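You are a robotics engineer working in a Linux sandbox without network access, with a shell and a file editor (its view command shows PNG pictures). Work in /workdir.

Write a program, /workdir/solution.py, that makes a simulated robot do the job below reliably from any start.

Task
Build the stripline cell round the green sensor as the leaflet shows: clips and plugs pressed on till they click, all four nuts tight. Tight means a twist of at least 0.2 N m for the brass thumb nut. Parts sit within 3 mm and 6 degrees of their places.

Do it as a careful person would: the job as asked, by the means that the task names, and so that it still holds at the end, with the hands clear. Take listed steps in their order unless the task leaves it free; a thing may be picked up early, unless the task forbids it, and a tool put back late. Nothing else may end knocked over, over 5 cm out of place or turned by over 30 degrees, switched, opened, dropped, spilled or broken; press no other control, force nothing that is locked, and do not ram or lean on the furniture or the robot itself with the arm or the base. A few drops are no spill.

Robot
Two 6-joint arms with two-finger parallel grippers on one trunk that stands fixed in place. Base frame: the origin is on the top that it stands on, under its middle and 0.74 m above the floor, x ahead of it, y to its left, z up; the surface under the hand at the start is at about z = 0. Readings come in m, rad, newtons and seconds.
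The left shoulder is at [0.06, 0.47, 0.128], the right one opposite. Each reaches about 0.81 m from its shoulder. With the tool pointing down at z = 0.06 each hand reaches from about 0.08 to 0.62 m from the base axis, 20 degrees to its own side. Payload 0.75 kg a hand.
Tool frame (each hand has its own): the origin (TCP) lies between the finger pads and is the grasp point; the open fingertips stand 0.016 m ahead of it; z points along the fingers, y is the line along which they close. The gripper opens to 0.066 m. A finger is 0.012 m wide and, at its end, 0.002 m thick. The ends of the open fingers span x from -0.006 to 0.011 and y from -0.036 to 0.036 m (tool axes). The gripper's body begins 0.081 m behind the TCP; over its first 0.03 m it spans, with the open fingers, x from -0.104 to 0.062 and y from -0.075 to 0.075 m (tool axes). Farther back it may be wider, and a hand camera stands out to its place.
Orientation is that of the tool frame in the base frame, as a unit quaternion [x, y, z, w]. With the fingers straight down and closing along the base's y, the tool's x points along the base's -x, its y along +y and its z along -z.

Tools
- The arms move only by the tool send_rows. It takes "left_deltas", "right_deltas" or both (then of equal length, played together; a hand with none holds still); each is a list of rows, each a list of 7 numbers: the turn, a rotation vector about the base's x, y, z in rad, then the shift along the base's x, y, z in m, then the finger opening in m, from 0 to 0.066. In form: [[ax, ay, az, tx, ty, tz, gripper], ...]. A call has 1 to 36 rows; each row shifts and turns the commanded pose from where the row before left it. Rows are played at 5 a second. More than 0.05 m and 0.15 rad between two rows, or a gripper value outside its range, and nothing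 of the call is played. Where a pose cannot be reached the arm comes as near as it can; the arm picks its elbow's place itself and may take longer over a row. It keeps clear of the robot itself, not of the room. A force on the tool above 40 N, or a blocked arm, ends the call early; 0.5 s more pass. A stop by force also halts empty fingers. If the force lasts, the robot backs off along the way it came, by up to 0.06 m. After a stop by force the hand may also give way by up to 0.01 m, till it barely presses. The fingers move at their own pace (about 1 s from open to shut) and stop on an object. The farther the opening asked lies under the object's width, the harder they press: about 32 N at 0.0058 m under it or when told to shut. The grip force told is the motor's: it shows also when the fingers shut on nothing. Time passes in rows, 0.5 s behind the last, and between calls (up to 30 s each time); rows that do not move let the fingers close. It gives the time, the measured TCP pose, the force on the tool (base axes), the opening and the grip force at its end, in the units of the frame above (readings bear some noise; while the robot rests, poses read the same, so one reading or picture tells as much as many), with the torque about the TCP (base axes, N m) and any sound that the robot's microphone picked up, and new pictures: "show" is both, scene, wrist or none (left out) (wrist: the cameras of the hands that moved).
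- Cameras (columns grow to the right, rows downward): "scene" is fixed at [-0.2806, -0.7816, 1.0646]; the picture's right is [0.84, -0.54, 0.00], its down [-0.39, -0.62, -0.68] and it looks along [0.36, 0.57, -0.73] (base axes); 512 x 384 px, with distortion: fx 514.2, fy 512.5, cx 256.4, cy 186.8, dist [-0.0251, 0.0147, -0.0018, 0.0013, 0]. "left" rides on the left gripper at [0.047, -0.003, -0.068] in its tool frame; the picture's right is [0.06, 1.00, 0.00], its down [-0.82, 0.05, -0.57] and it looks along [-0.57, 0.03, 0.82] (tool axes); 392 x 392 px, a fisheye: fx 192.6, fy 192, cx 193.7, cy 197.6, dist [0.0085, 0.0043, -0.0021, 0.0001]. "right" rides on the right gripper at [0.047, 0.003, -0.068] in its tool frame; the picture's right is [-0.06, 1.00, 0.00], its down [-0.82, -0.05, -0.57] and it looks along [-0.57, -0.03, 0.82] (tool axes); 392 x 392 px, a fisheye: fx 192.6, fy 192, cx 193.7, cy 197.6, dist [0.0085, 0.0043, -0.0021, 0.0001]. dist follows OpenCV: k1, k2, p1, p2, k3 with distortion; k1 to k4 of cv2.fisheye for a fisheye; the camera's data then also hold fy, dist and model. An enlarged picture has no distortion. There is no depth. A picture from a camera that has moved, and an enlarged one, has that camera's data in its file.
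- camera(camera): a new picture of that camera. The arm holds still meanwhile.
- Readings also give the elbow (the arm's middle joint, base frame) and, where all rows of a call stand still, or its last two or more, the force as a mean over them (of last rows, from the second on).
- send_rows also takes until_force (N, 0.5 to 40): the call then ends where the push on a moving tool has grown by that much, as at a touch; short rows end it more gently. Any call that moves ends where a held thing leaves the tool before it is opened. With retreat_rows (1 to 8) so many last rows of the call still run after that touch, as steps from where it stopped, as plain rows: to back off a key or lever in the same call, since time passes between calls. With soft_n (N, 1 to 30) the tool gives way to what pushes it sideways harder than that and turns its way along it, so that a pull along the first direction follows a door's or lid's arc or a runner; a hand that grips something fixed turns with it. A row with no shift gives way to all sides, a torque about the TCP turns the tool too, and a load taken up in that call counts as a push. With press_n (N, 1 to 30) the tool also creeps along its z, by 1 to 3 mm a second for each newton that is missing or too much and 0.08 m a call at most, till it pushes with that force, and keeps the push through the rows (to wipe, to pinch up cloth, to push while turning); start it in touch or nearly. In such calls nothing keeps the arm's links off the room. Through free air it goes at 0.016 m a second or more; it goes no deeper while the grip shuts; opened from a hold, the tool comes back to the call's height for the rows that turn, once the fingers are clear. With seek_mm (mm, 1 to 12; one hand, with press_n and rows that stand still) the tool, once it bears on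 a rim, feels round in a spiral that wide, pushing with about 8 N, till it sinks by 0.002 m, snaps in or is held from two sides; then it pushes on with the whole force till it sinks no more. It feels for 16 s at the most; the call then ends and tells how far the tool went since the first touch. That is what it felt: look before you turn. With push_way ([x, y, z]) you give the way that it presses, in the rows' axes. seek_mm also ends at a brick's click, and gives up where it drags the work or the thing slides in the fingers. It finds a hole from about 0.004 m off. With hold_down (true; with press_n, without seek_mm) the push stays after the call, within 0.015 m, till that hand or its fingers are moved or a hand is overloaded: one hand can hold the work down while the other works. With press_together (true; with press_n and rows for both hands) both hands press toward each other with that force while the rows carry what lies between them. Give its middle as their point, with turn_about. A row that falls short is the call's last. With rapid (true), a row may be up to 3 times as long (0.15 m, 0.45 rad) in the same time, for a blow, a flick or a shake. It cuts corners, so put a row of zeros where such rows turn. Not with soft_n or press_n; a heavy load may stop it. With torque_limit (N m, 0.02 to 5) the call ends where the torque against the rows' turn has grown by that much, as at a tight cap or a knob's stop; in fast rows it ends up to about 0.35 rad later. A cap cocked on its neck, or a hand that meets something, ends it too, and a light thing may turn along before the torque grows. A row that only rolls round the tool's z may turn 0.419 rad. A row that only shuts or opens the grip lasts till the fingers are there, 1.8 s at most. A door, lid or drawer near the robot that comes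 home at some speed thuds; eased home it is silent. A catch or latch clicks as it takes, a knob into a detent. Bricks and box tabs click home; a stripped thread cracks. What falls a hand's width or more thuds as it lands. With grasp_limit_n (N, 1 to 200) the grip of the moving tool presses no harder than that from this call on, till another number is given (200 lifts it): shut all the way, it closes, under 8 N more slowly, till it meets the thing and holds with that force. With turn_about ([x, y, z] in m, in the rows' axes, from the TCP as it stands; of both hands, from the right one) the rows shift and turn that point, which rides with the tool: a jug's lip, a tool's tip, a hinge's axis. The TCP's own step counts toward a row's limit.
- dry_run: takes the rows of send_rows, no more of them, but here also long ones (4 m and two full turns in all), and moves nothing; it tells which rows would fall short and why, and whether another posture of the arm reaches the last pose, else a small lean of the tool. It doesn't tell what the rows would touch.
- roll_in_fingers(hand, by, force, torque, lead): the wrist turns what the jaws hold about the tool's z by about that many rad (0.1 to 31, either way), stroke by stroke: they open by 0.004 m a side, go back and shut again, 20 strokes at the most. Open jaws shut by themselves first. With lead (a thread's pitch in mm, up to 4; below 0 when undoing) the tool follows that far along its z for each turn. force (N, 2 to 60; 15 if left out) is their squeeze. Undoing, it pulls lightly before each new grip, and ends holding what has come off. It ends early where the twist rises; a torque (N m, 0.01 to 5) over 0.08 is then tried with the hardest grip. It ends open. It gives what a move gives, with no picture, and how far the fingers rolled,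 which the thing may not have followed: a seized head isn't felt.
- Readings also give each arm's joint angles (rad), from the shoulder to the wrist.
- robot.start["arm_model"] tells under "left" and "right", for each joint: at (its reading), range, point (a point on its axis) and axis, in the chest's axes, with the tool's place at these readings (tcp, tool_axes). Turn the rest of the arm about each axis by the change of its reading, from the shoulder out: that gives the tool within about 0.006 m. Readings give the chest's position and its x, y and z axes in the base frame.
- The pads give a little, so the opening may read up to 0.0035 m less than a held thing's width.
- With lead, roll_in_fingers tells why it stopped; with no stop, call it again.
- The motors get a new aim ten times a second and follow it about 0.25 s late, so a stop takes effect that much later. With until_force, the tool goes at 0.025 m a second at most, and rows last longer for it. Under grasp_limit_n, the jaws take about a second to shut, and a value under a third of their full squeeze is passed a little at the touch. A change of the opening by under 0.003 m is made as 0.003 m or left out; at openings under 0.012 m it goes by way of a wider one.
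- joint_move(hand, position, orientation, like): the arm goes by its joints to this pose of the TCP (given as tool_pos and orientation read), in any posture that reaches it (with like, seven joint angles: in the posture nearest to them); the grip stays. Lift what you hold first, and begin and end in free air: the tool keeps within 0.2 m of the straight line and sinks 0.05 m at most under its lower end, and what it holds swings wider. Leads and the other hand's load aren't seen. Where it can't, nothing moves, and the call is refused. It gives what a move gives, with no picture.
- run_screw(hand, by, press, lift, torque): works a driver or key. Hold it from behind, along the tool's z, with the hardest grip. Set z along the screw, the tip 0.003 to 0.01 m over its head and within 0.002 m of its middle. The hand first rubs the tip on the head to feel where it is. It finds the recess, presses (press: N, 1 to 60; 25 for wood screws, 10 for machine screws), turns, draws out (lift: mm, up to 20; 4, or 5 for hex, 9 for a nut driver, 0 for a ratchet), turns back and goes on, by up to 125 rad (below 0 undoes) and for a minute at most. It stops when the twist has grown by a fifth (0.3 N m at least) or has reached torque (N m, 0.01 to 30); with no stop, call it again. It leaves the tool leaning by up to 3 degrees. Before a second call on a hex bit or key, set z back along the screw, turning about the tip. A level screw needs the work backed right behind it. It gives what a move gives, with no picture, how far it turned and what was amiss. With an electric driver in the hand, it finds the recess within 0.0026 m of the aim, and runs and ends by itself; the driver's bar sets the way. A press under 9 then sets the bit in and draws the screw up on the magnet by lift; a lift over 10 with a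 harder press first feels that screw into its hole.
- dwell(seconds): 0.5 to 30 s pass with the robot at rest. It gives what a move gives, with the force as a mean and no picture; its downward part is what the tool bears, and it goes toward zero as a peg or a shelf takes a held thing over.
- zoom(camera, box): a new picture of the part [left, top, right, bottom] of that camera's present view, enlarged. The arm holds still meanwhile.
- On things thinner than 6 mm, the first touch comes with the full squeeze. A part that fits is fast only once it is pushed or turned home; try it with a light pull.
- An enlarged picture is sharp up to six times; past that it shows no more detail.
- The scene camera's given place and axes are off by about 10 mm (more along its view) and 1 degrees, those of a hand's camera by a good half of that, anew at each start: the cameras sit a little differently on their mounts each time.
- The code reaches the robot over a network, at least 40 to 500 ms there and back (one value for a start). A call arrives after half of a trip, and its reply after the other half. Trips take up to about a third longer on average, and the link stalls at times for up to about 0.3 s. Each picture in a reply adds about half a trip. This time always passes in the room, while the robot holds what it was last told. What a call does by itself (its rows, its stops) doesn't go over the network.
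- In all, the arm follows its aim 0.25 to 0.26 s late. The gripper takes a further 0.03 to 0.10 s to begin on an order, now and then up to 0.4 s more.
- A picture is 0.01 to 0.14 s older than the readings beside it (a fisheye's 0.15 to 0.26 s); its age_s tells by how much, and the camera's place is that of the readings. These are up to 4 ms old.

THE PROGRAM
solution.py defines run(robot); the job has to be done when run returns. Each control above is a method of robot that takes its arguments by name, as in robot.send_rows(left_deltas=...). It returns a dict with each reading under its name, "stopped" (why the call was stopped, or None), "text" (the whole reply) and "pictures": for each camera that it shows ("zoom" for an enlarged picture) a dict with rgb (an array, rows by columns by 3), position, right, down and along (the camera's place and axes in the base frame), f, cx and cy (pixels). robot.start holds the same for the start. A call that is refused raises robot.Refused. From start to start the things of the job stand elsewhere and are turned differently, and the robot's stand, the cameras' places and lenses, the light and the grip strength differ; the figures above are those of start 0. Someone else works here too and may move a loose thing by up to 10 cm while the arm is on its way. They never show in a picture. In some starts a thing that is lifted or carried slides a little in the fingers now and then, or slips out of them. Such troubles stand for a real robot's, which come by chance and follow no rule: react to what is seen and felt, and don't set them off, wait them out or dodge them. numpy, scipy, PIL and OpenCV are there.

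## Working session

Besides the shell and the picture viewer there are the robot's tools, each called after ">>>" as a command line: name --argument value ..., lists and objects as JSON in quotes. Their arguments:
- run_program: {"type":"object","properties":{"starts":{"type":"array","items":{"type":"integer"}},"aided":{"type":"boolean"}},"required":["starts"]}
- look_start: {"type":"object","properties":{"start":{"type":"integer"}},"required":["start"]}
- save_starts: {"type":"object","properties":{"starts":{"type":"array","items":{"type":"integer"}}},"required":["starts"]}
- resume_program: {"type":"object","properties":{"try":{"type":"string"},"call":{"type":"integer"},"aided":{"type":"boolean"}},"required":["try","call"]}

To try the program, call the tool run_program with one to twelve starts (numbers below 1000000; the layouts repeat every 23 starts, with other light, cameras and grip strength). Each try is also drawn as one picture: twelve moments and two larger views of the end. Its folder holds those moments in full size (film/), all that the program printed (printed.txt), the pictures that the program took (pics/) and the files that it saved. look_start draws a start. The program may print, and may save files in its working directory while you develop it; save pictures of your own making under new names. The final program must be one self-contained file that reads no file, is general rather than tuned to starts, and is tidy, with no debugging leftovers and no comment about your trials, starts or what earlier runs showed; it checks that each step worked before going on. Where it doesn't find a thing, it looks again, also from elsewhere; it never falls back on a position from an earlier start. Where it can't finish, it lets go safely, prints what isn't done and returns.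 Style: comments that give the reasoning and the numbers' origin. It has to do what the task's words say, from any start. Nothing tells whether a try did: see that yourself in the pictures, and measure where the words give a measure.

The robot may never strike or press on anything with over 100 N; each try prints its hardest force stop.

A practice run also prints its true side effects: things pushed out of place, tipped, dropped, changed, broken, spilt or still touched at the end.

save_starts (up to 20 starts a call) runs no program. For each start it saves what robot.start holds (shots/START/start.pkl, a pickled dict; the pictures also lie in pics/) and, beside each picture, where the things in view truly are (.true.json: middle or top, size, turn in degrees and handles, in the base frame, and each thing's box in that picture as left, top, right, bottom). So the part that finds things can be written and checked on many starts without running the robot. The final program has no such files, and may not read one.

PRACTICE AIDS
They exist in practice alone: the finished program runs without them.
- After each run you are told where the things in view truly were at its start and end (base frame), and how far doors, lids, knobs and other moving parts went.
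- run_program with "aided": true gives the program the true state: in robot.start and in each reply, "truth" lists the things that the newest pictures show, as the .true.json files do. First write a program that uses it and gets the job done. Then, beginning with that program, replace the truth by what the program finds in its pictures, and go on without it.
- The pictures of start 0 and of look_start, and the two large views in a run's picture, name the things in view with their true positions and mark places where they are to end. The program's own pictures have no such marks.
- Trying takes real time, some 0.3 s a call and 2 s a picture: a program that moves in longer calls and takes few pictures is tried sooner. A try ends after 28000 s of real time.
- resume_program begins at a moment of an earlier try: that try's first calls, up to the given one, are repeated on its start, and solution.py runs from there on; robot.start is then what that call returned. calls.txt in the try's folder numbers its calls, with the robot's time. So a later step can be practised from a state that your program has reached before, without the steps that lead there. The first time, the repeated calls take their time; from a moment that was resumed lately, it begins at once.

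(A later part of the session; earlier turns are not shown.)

```bash
cd /workdir && ls -la . src dev runs && wc -l src/* dev/*
```

```text
.:
total 80
drwxr-xr-x  9 agent agent  4096 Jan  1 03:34 .
drwxr-xr-x 22 root  root   4096 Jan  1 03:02 ..
drwxr-xr-x  2 agent agent  4096 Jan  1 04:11 dev
drwxr-xr-x  2 agent agent  4096 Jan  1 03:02 pics
drwxr-xr-x 16 agent agent  4096 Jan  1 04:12 runs
drwxr-xr-x 22 agent agent  4096 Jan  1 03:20 shots
-rw-r--r--  1 agent agent 40165 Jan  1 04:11 solution.py
drwxr-xr-x  2 agent agent  4096 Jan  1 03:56 src
drwxr-xr-x  3 agent agent  4096 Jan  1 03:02 start0
drwxr-xr-x  2 agent agent  4096 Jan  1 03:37 tmp

dev:
total 172
drwxr-xr-x 2 agent agent  4096 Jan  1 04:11 .
drwxr-xr-x 9 agent agent  4096 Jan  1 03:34 ..
-rw-r--r-- 1 agent agent 36970 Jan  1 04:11 _all.py
-rw-r--r-- 1 agent agent  2143 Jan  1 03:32 cam0.py
-rw-r--r-- 1 agent agent  1395 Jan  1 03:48 col1.py
-rw-r--r-- 1 agent agent   601 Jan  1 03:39 ctl1.py
-rw-r--r-- 1 agent agent   804 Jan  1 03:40 ctl2.py
-rw-r--r-- 1 agent agent  4781 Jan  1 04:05 dimfit.py
-rw-r--r-- 1 agent agent  2726 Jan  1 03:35 dims.py
-rw-r--r-- 1 agent agent   918 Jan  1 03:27 e1.py
-rw-r--r-- 1 agent agent  1081 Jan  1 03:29 e2.py
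-rw-r--r-- 1 agent agent  1000 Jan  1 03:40 e3.py
-rw-r--r-- 1 agent agent  1887 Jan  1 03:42 e4.py
-rw-r--r-- 1 agent agent  1266 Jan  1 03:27 exp_head.py
-rw-r--r-- 1 agent agent   840 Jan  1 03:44 fing1.py
-rw-r--r-- 1 agent agent  4372 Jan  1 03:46 fing2.py
-rw-r--r-- 1 agent agent   829 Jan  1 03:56 head.py
-rw-r--r-- 1 agent agent  1752 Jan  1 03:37 kin1.py
-rw-r--r-- 1 agent agent  2503 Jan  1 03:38 kin2.py
-rw-r--r-- 1 agent agent  2352 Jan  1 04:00 lib.py
-rw-r--r-- 1 agent agent   331 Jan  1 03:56 mk.py
-rw-r--r-- 1 agent agent  2247 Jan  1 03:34 platefit.py
-rw-r--r-- 1 agent agent  1053 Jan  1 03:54 t1.py
-rw-r--r-- 1 agent agent   888 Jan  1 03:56 t2.py
-rw-r--r-- 1 agent agent   163 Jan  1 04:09 t3.py
-rw-r--r-- 1 agent agent  1892 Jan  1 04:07 t4.py
-rw-r--r-- 1 agent agent  1030 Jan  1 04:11 t5.py
-rw-r--r-- 1 agent agent  1215 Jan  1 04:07 x0.py
-rw-r--r-- 1 agent agent  1522 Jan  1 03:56 x1.py
-rw-r--r-- 1 agent agent  1693 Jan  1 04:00 x2.py
-rw-r--r-- 1 agent agent   519 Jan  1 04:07 x3.py
-rw-r--r-- 1 agent agent  1151 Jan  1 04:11 x4.py

runs:
total 64
drwxr-xr-x 16 agent agent 4096 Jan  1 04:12 .
drwxr-xr-x  9 agent agent 4096 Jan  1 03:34 ..
drwxr-xr-x  3 agent agent 4096 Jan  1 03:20 002_start1
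drwxr-xr-x  4 agent agent 4096 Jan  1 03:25 003_start0
drwxr-xr-x  4 agent agent 4096 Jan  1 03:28 004_start1
drwxr-xr-x  4 agent agent 4096 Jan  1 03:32 005_start1
drwxr-xr-x  4 agent agent 4096 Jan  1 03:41 006_start1
drwxr-xr-x  4 agent agent 4096 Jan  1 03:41 006_start3
drwxr-xr-x  4 agent agent 4096 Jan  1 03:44 007_start1
drwxr-xr-x  4 agent agent 4096 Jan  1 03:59 008_start5
drwxr-xr-x  4 agent agent 4096 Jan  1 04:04 009_start5
drwxr-xr-x  4 agent agent 4096 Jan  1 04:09 010_start0
drwxr-xr-x  4 agent agent 4096 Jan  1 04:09 010_start13
drwxr-xr-x  4 agent agent 4096 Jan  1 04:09 010_start2
drwxr-xr-x  4 agent agent 4096 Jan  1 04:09 010_start6
drwxr-xr-x  4 agent agent 4096 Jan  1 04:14 011_start13

src:
total 60
drwxr-xr-x 2 agent agent 4096 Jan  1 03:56 .
drwxr-xr-x 9 agent agent 4096 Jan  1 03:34 ..
-rw-r--r-- 1 agent agent 2491 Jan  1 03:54 10_geom.py
-rw-r--r-- 1 agent agent 2994 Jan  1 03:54 20_cam.py
-rw-r--r-- 1 agent agent 7149 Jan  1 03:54 30_solids.py
-rw-r--r-- 1 agent agent 1201 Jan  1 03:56 35_parts.py
-rw-r--r-- 1 agent agent 4940 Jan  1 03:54 40_fit.py
-rw-r--r-- 1 agent agent 4812 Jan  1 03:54 50_kin.py
-rw-r--r-- 1 agent agent 5501 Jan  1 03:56 60_arm.py
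-rw-r--r-- 1 agent agent 7882 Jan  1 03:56 65_calib.py
    90 src/10_geom.py
    67 src/20_cam.py
   152 src/30_solids.py
    23 src/35_parts.py
    89 src/40_fit.py
    88 src/50_kin.py
   129 src/60_arm.py
   147 src/65_calib.py
   785 dev/_all.py
    43 dev/cam0.py
    19 dev/col1.py
    12 dev/ctl1.py
    15 dev/ctl2.py
    64 dev/dimfit.py
    53 dev/dims.py
    18 dev/e1.py
    26 dev/e2.py
    23 dev/e3.py
    31 dev/e4.py
    26 dev/exp_head.py
    14 dev/fing1.py
    69 dev/fing2.py
    22 dev/head.py
    32 dev/kin1.py
    41 dev/kin2.py
    44 dev/lib.py
     5 dev/mk.py
    38 dev/platefit.py
    17 dev/t1.py
    14 dev/t2.py
     5 dev/t3.py
    27 dev/t4.py
    11 dev/t5.py
    21 dev/x0.py
    26 dev/x1.py
    24 dev/x2.py
    10 dev/x3.py
    15 dev/x4.py
  2335 total
```

```bash
cd /workdir && cat src/10_geom.py src/20_cam.py src/30_solids.py src/35_parts.py
```

```text
import numpy as np
import cv2
from scipy.spatial import ConvexHull
from scipy.spatial.transform import Rotation


# ---------------------------------------------------------------------------------------------
# Poses are 4 x 4 matrices, alone or stacked. Lengths are in metres and angles in radians.

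X, Y, Z = np.eye(3)
MM, DEG = 0.001, np.pi / 180
norm = np.linalg.norm


def unit(v):
    v = np.asarray(v, float)
    return v / np.maximum(norm(v, axis=-1, keepdims=True), 1e-12)


def turn(vector):
    return Rotation.from_rotvec(np.array(vector, float)).as_matrix()


def about(axis, angle):
    return turn(np.multiply.outer(angle, axis))


def frame(R=np.eye(3), p=np.zeros(3)):
    T = np.zeros(np.broadcast_shapes(np.shape(R)[:-2], np.shape(p)[:-1]) + (4, 4))
    T[..., :3, :3], T[..., :3, 3], T[..., 3, 3] = R, p, 1
    return T


def flat(x, y, z=0.0, yaw=0.0):
    return frame(about(Z, yaw), [x, y, z])


def inverse(T):
    back = np.swapaxes(T[..., :3, :3], -1, -2)
    return frame(back, -(back @ T[..., :3, 3:])[..., 0])


def apply(T, points):
    return np.asarray(points, float) @ T[:3, :3].T + T[:3, 3]


def shifted(T, step):
    return frame(T[..., :3, :3], T[..., :3, 3] + step)


def nudged(T, step):
    """T moved by (shift, rotation vector about its own origin), both in the outer frame's axes."""
    return frame(turn(step[..., 3:]) @ T[..., :3, :3], T[..., :3, 3] + step[..., :3])


def gap(A, B):
    """The step for which nudged(B, step) is A."""
    R = A[..., :3, :3] @ np.swapaxes(B[..., :3, :3], -1, -2)
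    return np.concatenate([A[..., :3, 3] - B[..., :3, 3], Rotation.from_matrix(R).as_rotvec()], -1)


def yaw_of(T):
    return np.arctan2(T[1, 0], T[0, 0])


def wrap(angle, period=2 * np.pi):
    return (angle + period / 2) % period - period / 2


def angle_between(a, b):
    return np.arctan2(norm(np.cross(a, b), axis=-1), np.sum(np.multiply(a, b), -1))


def swing(a, b):
    """The shortest rotation that takes direction a to direction b."""
    axis = np.cross(unit(a), unit(b))
    if norm(axis) < 1e-9:
        axis = np.cross(a, [0.6, 0.8, 0.01])
    return about(unit(axis), angle_between(a, b))


def certainty(*sigmas):
    """Information matrix of independent errors."""
    return np.diag(1 / np.hstack(sigmas) ** 2)


def derivative(function, x, h=1e-6):
    """The function's value at x and its Jacobian there."""
    value = function(x)
    return value, np.stack([(function(x + h * e) - value) / h for e in np.eye(len(x))], -1)


class Picture:
    """One picture with its lens. Points are given in the camera's own axes (right, down, along)."""

    def __init__(self, data):
        self.rgb = data["rgb"]
        self.f = np.array([data["f"], data.get("fy", data["f"])], float)
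        self.c = np.array([data["cx"], data["cy"]], float)
        self.model = data.get("model")
        self.dist = data.get("dist")
        u, _, vt = np.linalg.svd(np.array([data["right"], data["down"], data["along"]], float).T)
        self.told = frame(u @ vt, data["position"])
        self.size = np.array(self.rgb.shape[1::-1])
        # Differences of log colour do not depend on the exposure or on the colour cast;
        # the 12 keeps the grain of black things from counting as contrast.
        self.log = np.log(cv2.GaussianBlur(self.rgb.astype(np.float32), (0, 0), 0.7) + 12)
        self.soft = np.sqrt(cv2.GaussianBlur(self.rgb.astype(np.float32), (0, 0), 0.7) + 4)

    def _bend(self, t):
        k, t2 = self.dist, t * t
        return 1 + t2 * (k[0] + t2 * (k[1] + t2 * (k[2] + t2 * k[3])))

    def _radial(self, x):
        k1, k2, p1, p2, k3 = self.dist
        a, b = x[..., 0], x[..., 1]
        r2 = np.minimum(a * a + b * b, 2.0)
        g = 1 + r2 * (k1 + r2 * (k2 + r2 * k3))
        return np.stack([a * g + 2 * p1 * a * b + p2 * (r2 + 2 * a * a),
                         b * g + p1 * (r2 + 2 * b * b) + 2 * p2 * a * b], -1)

    def pixel(self, q):
        if self.model == "fisheye":
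            r = np.hypot(q[..., 0], q[..., 1]) + 1e-12
            t = np.minimum(np.arctan2(r, q[..., 2]), 1.7)
            x = q[..., :2] * (t * self._bend(t) / r)[..., None]
        else:
            x = q[..., :2] / np.maximum(q[..., 2:], 1e-4)
            if self.model == "radial":
                x = self._radial(x)
        return x * self.f + self.c

    def ray(self, uv):
        x = (np.asarray(uv, float) - self.c) / self.f
        if self.model == "fisheye":
            bent = norm(x, axis=-1) + 1e-12
            t = bent
            for _ in range(5):
                t = bent / self._bend(t)
            return np.concatenate([x * (np.sin(t) / bent)[..., None], np.cos(t)[..., None]], -1)
        if self.model == "radial":
            seen = x
            for _ in range(5):
                x = x + seen - self._radial(x)
        return unit(np.concatenate([x, np.ones_like(x[..., :1])], -1))

    def shows(self, uv, margin=3):
        inside = np.all((uv >= margin) & (uv <= self.size - 1 - margin), axis=-1)
        if self.model == "fisheye":                      # the corners lie outside the image circle
            inside &= norm(uv - self.c, axis=-1) < 205 - margin
        return inside

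    def sample(self, layer, uv):
        uv = np.clip(uv, -10, 2000).astype(np.float32)
        grid = uv.reshape(uv.shape[0], -1, 2)
        out = cv2.remap(layer, grid[..., 0], grid[..., 1], cv2.INTER_LINEAR, borderMode=cv2.BORDER_REPLICATE)
        return out.reshape(uv.shape[:-1] + layer.shape[2:])


# Typical look of each material (8-bit RGB); only their differences are used.
COLOURS = dict(table=(72, 110, 165), plate=(185, 192, 198), steel=(135, 140, 148), white=(235, 238, 242),
               brass=(175, 140, 45), copper=(215, 125, 70), black=(30, 32, 36), green=(50, 160, 85),
               red=(200, 45, 45), blue=(40, 90, 205), wood=(185, 165, 120))
MATERIALS = list(COLOURS)
TONES = np.sqrt(np.array([COLOURS[m] for m in MATERIALS], float) + 4)


def spaced(length, step, least=2):
    n = max(least, int(round(length / step)))
    return (np.arange(n) + 0.5) / n


class Convex:
    """A convex solid, given by its corners. It hides what lies behind it, and shows no edges."""

    def __init__(self, colour, corners):
        self.colour = MATERIALS.index(colour)
        self.corners = np.asarray(corners, float)
        self.planes = np.unique(ConvexHull(self.corners).equations.round(9), axis=0)

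    def hit(self, eye, rays):
        """How far along each ray the solid begins (inf for a miss)."""
        toward = rays @ self.planes[:, :3].T
        toward = np.where(np.abs(toward) < 1e-12, 1e-12, toward)
        t = -(self.planes[:, :3] @ eye + self.planes[:, 3]) / toward
        enter = np.where(toward < 0, t, -np.inf).max(-1)
        leave = np.where(toward > 0, t, np.inf).min(-1)
        return np.where((enter < leave) & (enter > 0), enter, np.inf)

    def distance(self, points):
        """A lower bound of the distance of the points from the solid (negative inside)."""
        return (points @ self.planes[:, :3].T + self.planes[:, 3]).max(-1)

    def edges(self, eye, step):
        return []


class Slab(Convex):
    """A convex outline (counterclockwise) drawn up from z0 to z1."""

    def __init__(self, colour, outline, z0, z1, foot=True):
        self.outline, self.z0, self.z1, self.foot = np.asarray(outline, float), z0, z1, foot
        super().__init__(colour, [[x, y, z] for x, y in self.outline for z in (z0, z1)])

    def edges(self, eye, step):
        """Edge samples as (points, tangents, outward directions)."""
        found = []
        ring = np.c_[self.outline, np.zeros(len(self.outline))]
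        along = unit(np.roll(ring, -1, 0) - ring)
        outward = np.cross(along, Z)
        facing = np.einsum("ij,ij->i", eye - ring, outward) > 0
        for i, (a, b) in enumerate(zip(ring, np.roll(ring, -1, 0))):
            s = spaced(norm(b - a), step, 1)[:, None]
            for z, up in ((self.z1, 1), (self.z0, -1)):
                if (facing[i] or (eye[2] - z) * up > 0) and (up > 0 or self.foot):
                    found.append((a + s * (b - a) + Z * z, along[i], unit(outward[i] + Z * up)))
            if facing[i] != facing[i - 1] and self.z1 - self.z0 > 2 * step:
                s = spaced(self.z1 - self.z0, step)[:, None]
                found.append((a + Z * (self.z0 + s * (self.z1 - self.z0)), Z, unit(outward[i] + outward[i - 1])))
        return found


def box(colour, x0, x1, y0, y1, z0, z1, foot=True):
    return Slab(colour, [(x0, y0), (x1, y0), (x1, y1), (x0, y1)], z0, z1, foot)


class Round:
    """An upright cylinder; with z0 equal to z1, a flat disc (a painted ring, the mouth of a hole)."""

    def __init__(self, colour, radius, z0, z1, x=0.0, y=0.0, rims=(True, True)):
        self.colour = MATERIALS.index(colour)
        self.radius, self.z0, self.z1, self.at, self.rims = radius, z0, z1, np.array([x, y, 0.0]), rims
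        ring = [(np.cos(a), np.sin(a)) for a in np.arange(8) * np.pi / 4]
        self.corners = np.array([[x + radius * c, y + radius * s, z] for c, s in ring for z in (z0, z1)])

    def hit(self, eye, rays):
        e = eye - self.at
        a = rays[..., 0] ** 2 + rays[..., 1] ** 2 + 1e-15
        b = rays[..., 0] * e[0] + rays[..., 1] * e[1]
        square = b * b - a * (e[0] ** 2 + e[1] ** 2 - self.radius ** 2)
        root = np.sqrt(np.maximum(square, 0))
        dz = np.where(np.abs(rays[..., 2]) < 1e-12, 1e-12, rays[..., 2])
        t0, t1 = (self.z0 - 2e-5 - e[2]) / dz, (self.z1 + 2e-5 - e[2]) / dz
        enter = np.maximum((-b - root) / a, np.minimum(t0, t1))
        leave = np.minimum((-b + root) / a, np.maximum(t0, t1))
        return np.where((square > 0) & (enter < leave) & (enter > 0), enter, np.inf)

    def distance(self, points):
        side = np.hypot(points[..., 0] - self.at[0], points[..., 1] - self.at[1]) - self.radius
        return np.maximum(side, np.maximum(self.z0 - points[..., 2], points[..., 2] - self.z1))

    def edges(self, eye, step):
        found = []
        e = eye - self.at
        a = 2 * np.pi * spaced(2 * np.pi * self.radius, step, 8)
        out = np.c_[np.cos(a), np.sin(a), 0 * a]
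        if self.z0 == self.z1:
            up = np.sign(e[2] - self.z0)
            return [(self.at + self.radius * out + Z * self.z0, np.cross(Z, out), unit(out + Z * up))]
        for z, up, drawn in ((self.z0, -1, self.rims[0]), (self.z1, 1, self.rims[1])):
            seen = out[(out @ e > self.radius) | ((e[2] - z) * up > 0)]
            if drawn and len(seen):
                found.append((self.at + self.radius * seen + Z * z, np.cross(Z, seen), unit(seen + Z * up)))
        far = np.hypot(e[0], e[1])
        if far > 1.2 * self.radius:
            s = spaced(self.z1 - self.z0, step)[:, None]
            for side in (-1, 1):
                a = np.arctan2(e[1], e[0]) + side * np.arccos(self.radius / far)
                out = np.array([np.cos(a), np.sin(a), 0])
                found.append((self.at + self.radius * out + Z * (self.z0 + s * (self.z1 - self.z0)), Z, out))
        return found


class Body:
    """Solids that share a pose."""

    def __init__(self, kind, solids, pose):
        self.kind, self.solids, self.pose = kind, solids, pose

    @property
    def at(self):
        return self.pose[:3, 3]

    def edges(self, eye, step):
        """Edge samples in the outer frame: points, tangents, outward directions, index of the solid."""
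        own = apply(inverse(self.pose), eye)
        rows = [np.c_[p, np.broadcast_to(t, p.shape), np.broadcast_to(o, p.shape), np.full(len(p), i)]
                for i, solid in enumerate(self.solids) for p, t, o in solid.edges(own, step)]
        rows = np.vstack(rows) if rows else np.zeros((0, 10))
        R = self.pose[:3, :3]
        return apply(self.pose, rows[:, :3]), rows[:, 3:6] @ R.T, rows[:, 6:9] @ R.T, rows[:, 9].astype(int)

    def distance(self, points):
        own = apply(inverse(self.pose), points)
        return np.min([solid.distance(own) for solid in self.solids], axis=0)


def cast(bodies, eye, rays):
    """Distance, material and index of the body that each ray meets first (-1: the table)."""
    depth = np.full(rays.shape[:-1], np.inf)
    material = np.zeros(rays.shape[:-1], int)
    which = np.full(rays.shape[:-1], -1)
    for i, body in enumerate(bodies):
        own_eye, own_rays = apply(inverse(body.pose), eye), rays @ body.pose[:3, :3]
        for solid in body.solids:
            t = solid.hit(own_eye, own_rays)
            nearer = t < depth
            depth[nearer], material[nearer], which[nearer] = t[nearer], solid.colour, i
    return depth, material, which


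# ---------------------------------------------------------------------------------------------
# The kit. Its measures were taken from enlarged pictures.

PLATE_TOP = 8 * MM
JACK_Y, PIN_Y, STUD_X, STUD_Y = 140 * MM, 90 * MM, 56 * MM, 52 * MM
JACK_TOP, PIN_TOP, STUD_TOP = 20 * MM, 52.5 * MM, 95.5 * MM


def plate_solids():
    """The base plate: x across it, y along it toward the blue jack."""
    solids = [box("plate", -0.075, 0.075, -0.165, 0.165, 0, PLATE_TOP, foot=False)]
    for s, colour in ((1, "blue"), (-1, "red")):
        solids += [Round(colour, 15.5 * MM, PLATE_TOP, PLATE_TOP, 0, s * JACK_Y),
                   Round("steel", 9 * MM, PLATE_TOP, JACK_TOP, 0, s * JACK_Y, rims=(False, True)),
                   Round("brass", 2.5 * MM, PLATE_TOP, PIN_TOP, 0, s * PIN_Y),
                   box("white", -0.022, 0.022, *sorted((s * 0.029, s * 0.032)), PLATE_TOP, 0.013, foot=False)]
        for u in (1, -1):
            solids += [Round("steel", 2.5 * MM, PLATE_TOP, STUD_TOP, u * STUD_X, s * STUD_Y),
                       box("white", *sorted((u * 0.019, u * 0.022)), *sorted((s * 0.012, s * 0.029)),
                           PLATE_TOP, 0.013, foot=False)]
    return solids
```

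```bash
cd /workdir && cat src/40_fit.py src/50_kin.py src/60_arm.py src/65_calib.py
```

```text
class Trace:
    """The model's visible edges in one picture, with the picture's contrast across each of them."""
    STEP = 0.5                                           # px between the samples of a profile

    def __init__(self, picture, camera, targets, others, reach, pitch=4.0, valid=None):
        eye, to_camera = camera[:3, 3], inverse(camera)
        rows = []
        for i, body in enumerate(targets):
            away = max(norm(body.at - eye), 0.06)
            p, t, out, solid = body.edges(eye, pitch * away / picture.f[0])
            rows.append((p, t, out, solid, np.full(len(p), i)))
        p, t, out, solid, body = (np.concatenate(c) for c in zip(*rows))
        uv = picture.pixel(apply(to_camera, p))
        keep = picture.shows(uv)
        p, t, out, solid, body, uv = (a[keep] for a in (p, t, out, solid, body, uv))
        tangent = picture.pixel(apply(to_camera, p + 1e-4 * t)) - uv
        long_enough = norm(tangent, axis=1) * norm(p - eye, axis=1) > 0.15e-4 * picture.f[0]
        tangent = unit(tangent)
        normal = np.c_[-tangent[:, 1], tangent[:, 0]]
        # One ray tells whether the edge is hidden, and one to each side what it should look like.
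        sight = p + 2e-4 * out - eye
        sides = [picture.ray(uv + s * normal) @ camera[:3, :3].T for s in (-1.5, 1.5)]
        depth, material, _ = cast(list(targets) + list(others), eye, np.stack([unit(sight)] + sides))
        far = norm(sight, axis=1)
        keep = long_enough & (depth[0] > far - 3e-4)
        if valid is not None:
            keep &= valid(uv)
        self.p, self.solid, self.body, self.uv, self.normal = (a[keep] for a in (p, solid, body, uv, normal))
        self.materials = material[1:, keep].T
        self.count = int(keep.sum())
        self.offsets = np.arange(-reach, reach + 1e-6, self.STEP)
        # How many pixels an edge moves across itself for each metre that its point moves.
        self.slope = np.stack([np.einsum("ij,ij->i", picture.pixel(apply(to_camera, self.p + 1e-5 * d)) - self.uv,
                                         self.normal) for d in (X, Y, Z)], 1) / 1e-5
        self.contrast = self._contrast(picture, tangent[keep]) if self.count else np.zeros((0, len(self.offsets)))

    def _contrast(self, picture, tangent):
        across = np.r_[self.offsets[0] - self.STEP, self.offsets, self.offsets[-1] + self.STEP]
        grid = self.uv[:, None] + across[:, None] * self.normal[:, None]
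        profile = np.mean([picture.sample(picture.soft, grid + s * tangent[:, None]) for s in (-1.2, 0, 1.2)], 0)
        change = (profile[:, 2:] - profile[:, :-2]) / (2 * self.STEP)

        def stress_hue(v):                               # shading changes brightness, but hardly the hue
            return v - 0.5 * v.mean(-1, keepdims=True)

        change = stress_hue(change)
        expected = stress_hue(TONES[self.materials[:, 1]] - TONES[self.materials[:, 0]])
        size = norm(change, axis=-1)
        along = np.einsum("ijk,ik->ij", change, unit(expected))
        telling = norm(expected, axis=1) > 2.5
        size = np.where(telling[:, None], np.maximum(along, 0), 0.7 * size)
        return size * picture.shows(grid[:, 1:-1], 1)

    def match(self, guess, spread):
        """Where each edge most likely lies (px from its model), given a guess, and how far to trust it."""
        c = self.contrast
        padded = np.pad(c, ((0, 0), (1, 1)), mode="edge")
        left, right = padded[:, :-2], padded[:, 2:]
        peak = (c > left) & (c >= right)
        place = self.offsets + self.STEP * np.clip(0.5 * (left - right) / np.minimum(left - 2 * c + right, -1e-9), -1, 1)
        strength = peak * c ** 2 / (c ** 2 + 0.25 ** 2) * c / (c.max(1, keepdims=True) + 1e-9)
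        odds = strength * np.exp(-0.5 * ((place - guess[:, None]) / spread) ** 2)
        total = odds.sum(1)
        return (odds * place).sum(1) / (total + 1e-12), total / (total + 0.15)

    def jacobian(self, origin):
        """Edge shift for a (shift, turn about origin) of the model."""
        return np.c_[self.slope, np.cross(self.p - origin, self.slope)]


def solve_edges(traces, jacobians, prior, offset, spreads, noise=1.0):
    """Most likely step of the unknowns, their information matrix and each edge's trust.

    `prior` is the information on the unknowns and `offset` how far they already are from its mean.
    The match window narrows from round to round, so that wrong edges drop out.
    """
    step = np.zeros(len(offset))
    for spread in spreads:
        info, pull, trusts = prior.copy(), -prior @ offset, []
        for trace, J in zip(traces, jacobians):
            place, trust = trace.match(J @ step, spread)
            weight = trust / max(noise, spread) ** 2
            info = info + J.T @ (J * weight[:, None])
            pull = pull + J.T @ (weight * place)
            trusts.append(trust)
        step = np.linalg.solve(info, pull)
    return step, info, trusts


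# ---------------------------------------------------------------------------------------------
# Kinematics

JOINTS = [0, 1, 3, 4, 5, 6]                              # the third of the seven readings is no joint


class Chain:
    """The arm as its motors know it: waist, shoulder, elbow, and a wrist whose three axes meet."""

    def __init__(self, model, chest):
        shoulder, elbow, wrist = np.array(model["point"])[[1, 3, 5]]
        self.shoulder = shoulder + chest
        self.lengths = norm(elbow - shoulder), norm(wrist - elbow), norm(model["tcp"] - wrist)
        self.limits = np.array(model["range"])[JOINTS]
        sense = model["axis"][0][2]                      # the left arm is the right one's mirror image
        self.senses = np.array([sense, 1, 1, sense, 1, sense])
        outward = about(Z, sense * model["at"][0]) @ X
        self.bend = np.arctan2((elbow - shoulder) @ outward, (elbow - shoulder)[2]) - model["at"][1]

    def links(self, q):
        """Elbow, wrist and tool pose."""
        a = np.moveaxis(q * self.senses, -1, 0)
        waist = about(Z, a[0])
        elbow = self.shoulder + self.lengths[0] * (waist @ about(Y, a[1] + self.bend))[..., 2]
        forearm = waist @ about(Y, a[1] + a[2])
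        wrist = elbow + self.lengths[1] * forearm[..., 2]
        R = forearm @ about(Z, a[3]) @ about(Y, a[4]) @ about(Z, a[5])
        return elbow, wrist, frame(R, wrist + self.lengths[2] * R[..., 2])

    def pose(self, q):
        return self.links(q)[2]

    def solve(self, T):
        """Joint angles with the elbow up and the wrist bent down. Out of reach, the elbow is straight."""
        upper, fore, hand = self.lengths
        d = T[..., :3, 3] - hand * T[..., :3, 2] - self.shoulder
        waist, out, far = np.arctan2(d[..., 1], d[..., 0]), np.hypot(d[..., 0], d[..., 1]), norm(d, axis=-1)
        first = np.arctan2(out, d[..., 2]) - np.arccos(np.clip((upper**2 + far**2 - fore**2) / (2 * upper * far), -1, 1))
        second = np.arctan2(out - upper * np.sin(first), d[..., 2] - upper * np.cos(first))
        W = np.swapaxes(about(Z, waist) @ about(Y, second), -1, -2) @ T[..., :3, :3]
        return self.senses * np.stack([waist, first - self.bend, second - first + self.bend,
                                       np.arctan2(W[..., 1, 2], W[..., 0, 2]), np.arccos(np.clip(W[..., 2, 2], -1, 1)),
                                       np.arctan2(W[..., 2, 1], -W[..., 2, 0])], -1)

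    def room(self, q):
        """How far the joints are from their ends, a stretched elbow or a straight wrist (rad; below 0: beyond)."""
        ends = np.minimum(q - self.limits[:, 0], self.limits[:, 1] - q).min(-1) - 0.03
        return np.min([ends, q[..., 2] - self.bend - 0.3, q[..., 4] - 0.3, 2.0 - np.abs(q[..., 3])], 0)

    def angles_read(self, angles, position, orientation):
        """The joint readings are rounded to 1 mrad; the position, read to 0.1 mm, refines them."""
        q = np.array(angles)[JOINTS]
        read = frame(Rotation.from_quat(orientation).as_matrix(), position)
        misses = gap(self.pose(q + 1e-5 * np.eye(7, 6, -1)), read) / np.repeat([0.08 * MM, 0.0008], 3)
        J = (misses[1:] - misses[0]).T / 1e-5
        return q - np.linalg.solve(J.T @ J + np.eye(6) / 0.0005**2, J.T @ misses[0])


class Bent:
    """The arm as it truly is: the chain with its errors, which are learnt from views of the base plate."""
    # Standard deviations: joint zeros; the base's shift and tilt; joint scales; sag of the shoulder,
    # elbow and wrist for each metre of lever; the hand's shift and turn on the wrist.
    SIGMAS = np.r_[0.03, 0.02, 0.02, 0.07, 0.05, 0.03, [3 * MM] * 3, 0.01, 0.01, 0.001,
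                   [0.005] * 5, 0.01, 0.01, 0.02, 0.7 * MM, 0.7 * MM, 1.5 * MM, 0.003, 0.003, 0.001]
    MIDDLE = np.array([1.0, 0.4, 1.2, 0.0, 1.5])        # a posture over the bench

    def __init__(self, chain, errors=np.zeros(len(SIGMAS))):
        self.chain, self.errors = chain, errors
        self.base = nudged(frame(p=chain.shoulder), errors[6:12]) @ frame(p=-chain.shoulder)
        self.hand = nudged(frame(), errors[20:26])

    def _slip(self, q):
        e = self.errors
        slip = np.zeros_like(q) + e[:6]
        slip[..., :5] += e[12:17] * (q[..., :5] - self.MIDDLE)
        pitches = np.stack([q[..., 1] + self.chain.bend, q[..., 1] + q[..., 2], q[..., 1] + q[..., 2] + q[..., 4]], -1)
        levers = np.cumsum((np.sin(pitches) * self.chain.lengths)[..., ::-1], -1)[..., ::-1]
        slip[..., [1, 2, 4]] += e[17:20] * levers
        return slip

    def pose(self, q):
        return self.base @ self.chain.pose(q + self._slip(q)) @ self.hand

    def solve(self, T):
        true = self.chain.solve(inverse(self.base) @ T @ inverse(self.hand))
        return true - self._slip(true - self._slip(true))


# ---------------------------------------------------------------------------------------------
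# Moving an arm and looking with it

OPEN = 0.066
CHEST = np.array([0, 0, 0.128])


def pointing(yaw, lean=np.zeros(3)):
    """Tool axes with the fingers down, turned about the vertical, then by the rotation vector `lean`."""
    return turn(lean) @ about(Z, yaw) @ about(Y, np.pi)


class Arm:
    # Friction lets each joint rest this far to either side of its command (measured by small reversals).
    PLAY = np.array([4, 10, 8, 3, 2, 4]) * 0.001

    def __init__(self, robot, side):
        self.robot, self.side = robot, side
        self.sign = 1 if side == "left" else -1
        self.chain = Chain(robot.start["arm_model"][side], CHEST)
        self.bent = Bent(self.chain)
        self.trim = frame()                              # what the last look found the model to be off by, here
        self.lag = np.zeros(6)                           # command minus joint angle
        self.grip = OPEN
        self.note(robot.start)
        first = Picture(robot.start["pictures"][side])
        self.mount = fit_mount(first, inverse(self.chain.pose(self.q)) @ first.told, self.width)

    def note(self, reply):
        def read(name):
            return reply[f"{self.side}_{name}"]
        self.q = self.chain.angles_read(read("joint angles"), read("tool_pos"), read("orientation"))
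        self.width, self.force = read("gripper_width"), np.array(read("wrist_force"))
        return reply

    @property
    def pose(self):
        return self.trim @ self.bent.pose(self.q)

    def solve(self, T):
        return self.bent.solve(inverse(self.trim) @ T)

    def send(self, rows, **options):
        rows = [[*map(float, np.r_[row[3:], row[:3]]), float(self.grip)] for row in rows]
        return self.note(self.robot.send_rows(**{f"{self.side}_deltas": rows}, **options))

    def follow(self, path, rest=0, **options):
        """Pass through these joint angles, a row for each, and take up the play of each joint that turns back."""
        start, lag, ahead, commands = self.q, self.lag, self.q, [self.q + self.lag]
        for q in path:
            moves = np.abs(q - ahead) > 0.0006           # about the readings' own error
            lag = np.where(moves, self.PLAY * np.sign(q - ahead), lag)
            ahead = np.where(moves, q, ahead)
            commands.append(q + lag)
        poses = self.chain.pose(np.array(commands))
        rows = list(gap(poses[1:], poses[:-1])) + [np.zeros(6)] * rest
        for i in range(0, len(rows), 36):
            reply = self.send(rows[i:i + 36], **options)
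            if reply["stopped"]:
                break
        self.lag = np.clip(commands[-1] - self.q, -self.PLAY, self.PLAY)
        return reply

    def line(self, T, step=0.02, **options):
        """Go straight to T, by `step` a row."""
        start = self.pose
        way = gap(T, start)
        n = int(np.ceil(max(norm(way[:3]) / step, norm(way[3:]) / 0.1, 1)))
        return self.follow(self.solve(nudged(start, np.outer(np.arange(1, n + 1) / n, way))), **options)

    def joint_path(self, corners):
        """Joint angles along straight stretches between the corners, in rows of 35 mm and 0.11 rad at most."""
        path = []
        for a, b in zip(corners, corners[1:]):
            fine = np.linspace(a, b, 9)
            poses = self.chain.pose(fine)
            steps = gap(poses[1:], poses[:-1])
            n = 8 * max(norm(steps[:, :3], axis=1).max() / 0.035, norm(steps[:, 3:], axis=1).max() / 0.11)
            path += list(np.linspace(a, b, int(n) + 2)[1:])

    def look(self):
        return View(self.robot.camera(camera=self.side)["pictures"][self.side], self)

    def zoom(self, view, points):
        """An enlarged picture of the region round these points."""
        uv = view.project(points)
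        middle = (uv.min(0) + uv.max(0)) / 2
        half = np.clip(0.5 * np.ptp(uv, axis=0).max() + 4, 33, 120)   # more than six times shows nothing new
        middle = np.clip(middle, half, view.size - half)
        region = [int(round(v)) for v in np.r_[middle - half, middle + half]]
        return View(self.robot.zoom(camera=self.side, box=region)["pictures"]["zoom"], self)

    def gaze(self, target, distance, R):
        """The tool pose with axes R that has the target well in view, above the fingers in the picture."""
        eye = target - distance * (R @ unit([-0.15, 0, 1]))
        return frame(R, eye - R @ self.mount[:3, 3])


class View(Picture):
    """A picture with the place of its camera and hand."""

    def __init__(self, data, arm):
        super().__init__(data)
        self.q, self.tool, self.width = arm.q, arm.pose, arm.width
        self.camera = self.tool @ arm.mount
        dark = (self.rgb.max(2) < 80).astype(np.uint8)
        if self.model == "fisheye":
            dark[:130] = 0
        self.hidden = cv2.dilate(cv2.morphologyEx(dark, cv2.MORPH_OPEN, np.ones((7, 7))), np.ones((9, 9))) > 0

    @property
    def eye(self):
        return self.camera[:3, 3]

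    def project(self, points):
        return self.pixel(apply(inverse(self.camera), points))

    def sight(self, uv):
        return self.ray(uv) @ self.camera[:3, :3].T

    def on_level(self, uv, z):
        rays = self.sight(uv)
        return self.eye + rays * ((z - self.eye[2]) / np.minimum(rays[..., 2:], -1e-3))

    def valid(self, uv):
        return ~self.hidden[uv[:, 1].astype(int), uv[:, 0].astype(int)]


# ---------------------------------------------------------------------------------------------
# Calibration: the camera against the fingers, and the arm against the base plate

# Edges of a finger that always stand against the bench (mm, tool axes, y from the pad): its tip, the back
# of its pad and its outer front. Each has the number of samples and the side on which the finger lies.
FINGER_EDGES = [((4.9, 0, 16), (0.5, 0, 16), 5, 1), ((-3.2, 0.5, 10.7), (-25.5, 6.7, -50), 20, 1),
                ((8.8, 2.3, 14.5), (16.6, 19.8, -25), 16, -1)]


def fit_mount(picture, told, width):
    """The camera's true pose in the tool frame, from where the open fingers lie in its picture."""
    points, along, sides = [], [], []
    for s in (1, -1):
        for a, b, n, side in FINGER_EDGES:
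            points += list((np.linspace(a, b, n) * MM + Y * width / 2) * [1, s, 1])
            along += [unit(np.subtract(b, a)) * [1, s, 1]] * n
            sides += [s * side] * n
    points, along, sides = np.array(points), np.array(along), np.array(sides)
    grey = picture.soft.mean(2)

    def outline(step):
        into = inverse(nudged(told, step))
        uv = picture.pixel(apply(into, points))
        tangent = unit(picture.pixel(apply(into, points + 1e-4 * along)) - uv)
        return uv, tangent[:, ::-1] * [-1, 1] * sides[:, None]

    def profiles(step, offsets):
        uv, normal = outline(step)
        return picture.sample(grey, uv[:, None] + offsets[:, None] * normal[:, None])

    # The mount may be 11 mm off, many pixels, so it is first sought on a grid.
    grid = np.mgrid[-12:12.1:1.5, -9:9.1:1.5, -15:15.1:3].reshape(3, -1).T * MM
    step = max((np.r_[shift, 0, 0, 0] for shift in grid),
               key=lambda s: np.clip(np.diff(profiles(s, np.array([-2.5, 2.5]))), -2, 2).sum())
    prior = certainty([5 * MM] * 3, [0.005] * 3)
    for reach in (8, 6, 4, 3, 2, 2):
        offsets = np.arange(-reach - 2, reach + 2.1, 0.5)
        levels = profiles(step, offsets)
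        rise = np.gradient(levels, axis=1)
        best = 4 + (rise[:, 4:-4] * (levels[:, :-8] < 9)).argmax(1)   # 9: the root of a black finger's level
        before, peak, after = (rise[np.arange(len(best)), best + k] for k in (-1, 0, 1))
        found = offsets[best] + 0.25 * np.clip((before - after) / np.minimum(before - 2 * peak + after, -1e-9), -2, 2)
        uv, normal = outline(step)
        _, J = derivative(lambda s: np.sum(outline(s)[0] * normal, 1), step)
        weight = ((peak > 0.15) & picture.shows(uv, 5)) / (1 + (found / (0.2 * reach)) ** 2) / 0.5
        step = step + np.linalg.solve(prior + J.T @ (J * weight[:, None]), J.T @ (weight * found) - prior @ step)
    return nudged(told, step)


def fit_camera(view, targets, others, camera, sigmas, reach):
    """The camera pose at which the bodies' edges fit the picture, their information on it and their mean trust."""
    prior, guess = certainty([sigmas[0]] * 3, [sigmas[1]] * 3), camera
    for spreads in narrowing(reach):
        trace = Trace(view, camera, targets, others, 2 * spreads[0] + 1, valid=view.valid)
        step, info, trusts = solve_edges([trace], [-trace.jacobian(camera[:3, 3])], prior, gap(camera, guess), spreads)
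        camera = nudged(camera, step)
    return camera, info - prior, trusts[0].sum() / (trace.count + 10)


def narrowing(reach):
    """Match windows (px) for round after round, from `reach` down to under a pixel."""
    rounds = []
    while reach > 1.2:
        rounds.append(reach * np.array([1, 0.8, 0.65, 0.55, 0.5]))
        reach /= 2
    return rounds + [np.array([1.2, 1, 0.8, 0.8])]


def ring_pairs(view):
    """Pixels of the red and the blue ring round the jacks: coloured spots with grey plate on all sides."""
    table = np.median(view.log[20:150:3, 80:310:3].reshape(-1, 3), 0)
    red, blue = view.log[..., 0] - view.log[..., 1], view.log[..., 2] - view.log[..., 0]
    lit = view.shows(np.indices(view.size[::-1])[::-1].transpose(1, 2, 0)) & ~view.hidden
    grey = lit & (np.abs(blue) < 0.25) & (np.abs(red) < 0.2) & (view.log[..., 1] > table[1] - 0.3)
    spots = []
    for mask in (lit & (red > 0.5) & (view.log[..., 1] - view.log[..., 2] < 0.3), lit & (blue > 0.55)):
        count, labels, stats, _ = cv2.connectedComponentsWithStats(mask.astype(np.uint8))
        spots.append([])
        for i in range(1, count):
            if 25 < stats[i, cv2.CC_STAT_AREA] < 3000:
                blob = (labels == i).astype(np.uint8)
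                rim = (cv2.dilate(blob, np.ones((9, 9))) > cv2.dilate(blob, np.ones((5, 5))))
                if grey[rim].mean() > 0.5:
                    spots[-1].append(stats[i, :2] + (stats[i, 2:4] - 1) / 2)
    return [(r, b) for r in spots[0] for b in spots[1]]


def sight_plate(view, plate, sigmas):
    """The camera's pose as seen from the plate, with its information; None unless the plate fits well."""
    guesses = [view.camera]
    for pair in ring_pairs(view):
        # The rings' known distance gives the camera's height, and their places its shift and turn.
        red, blue = view.on_level(np.array(pair), PLATE_TOP)
        scale = 2 * JACK_Y / norm(blue - red)
        if 0.8 < scale < 1.25:
            seen = frame(about(Z, np.arctan2(red[0] - blue[0], blue[1] - red[1])),
                         view.eye + scale * ((red + blue) / 2 - view.eye) - Z * PLATE_TOP)
            guesses.append(plate.pose @ inverse(seen) @ view.camera)
    best = None
    for guess in guesses[::-1]:
        fit = fit_camera(view, [plate], [], guess, sigmas, 8)
        if best is None or fit[2] > best[2]:
            best = fit
        if best[2] > 0.68:
            break
    return best if best[2] > 0.55 else None


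class Calibration:
    """All sightings of the plate so far, and the arms' errors and the plate's pose that explain them best."""
    SCATTER = np.diag(np.r_[[0.3 * MM] * 3, [0.0015] * 3] ** 2)      # what the arm model leaves unexplained

    def __init__(self, arms, plate):
        self.arms, self.plate, self.sightings = arms, plate, {arm: [] for arm in arms}

    def add(self, arm, q, camera, info):
        spread = np.linalg.inv(info + certainty([0.05] * 3, [0.3] * 3)) + self.SCATTER
        self.sightings[arm].append((q, inverse(self.plate.pose) @ camera, np.linalg.cholesky(np.linalg.inv(spread)).T))

    def solve(self, free_plate=False):
        n = len(Bent.SIGMAS)
        x = np.concatenate([self.plate.at[:2], [yaw_of(self.plate.pose)]] + [arm.bent.errors for arm in self.arms])
        prior = certainty([1.0 if free_plate else 1e-7] * 3, *[Bent.SIGMAS] * len(self.arms))
        mean = np.r_[x[:3], np.zeros(len(x) - 3)]
        for _ in range(4 if free_plate else 1):
            info, pull = prior.copy(), prior @ (mean - x)
            for k, arm in enumerate(self.arms):
                if not self.sightings[arm]:
                    continue
                q, seen, whiten = map(np.array, zip(*self.sightings[arm]))

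                def misses(v):
                    miss = gap(Bent(arm.chain, v[3:]).pose(q) @ arm.mount, flat(v[0], v[1], 0, v[2]) @ seen)
                    return (whiten @ miss[..., None])[..., 0]
                own = np.r_[0:3, 3 + k * n:3 + (k + 1) * n]
                miss, J = derivative(misses, x[own])
                # A view that is far off the others (over 4 sigma in all) counts for less.
                weight = 1 / np.maximum(1, norm(miss, axis=1) / 4) if not free_plate or _ > 1 else np.ones(len(miss))
                info[np.ix_(own, own)] += np.einsum("v,vij,vik->jk", weight, J, J)
                pull[own] -= np.einsum("v,vij,vi->j", weight, J, miss)
                arm.misses = norm(miss, axis=1)
            x = x + np.linalg.solve(info, pull)
        self.plate.pose = flat(x[0], x[1], 0, x[2])
        for k, arm in enumerate(self.arms):
            arm.bent = Bent(arm.chain, x[3 + k * n:3 + (k + 1) * n])
```

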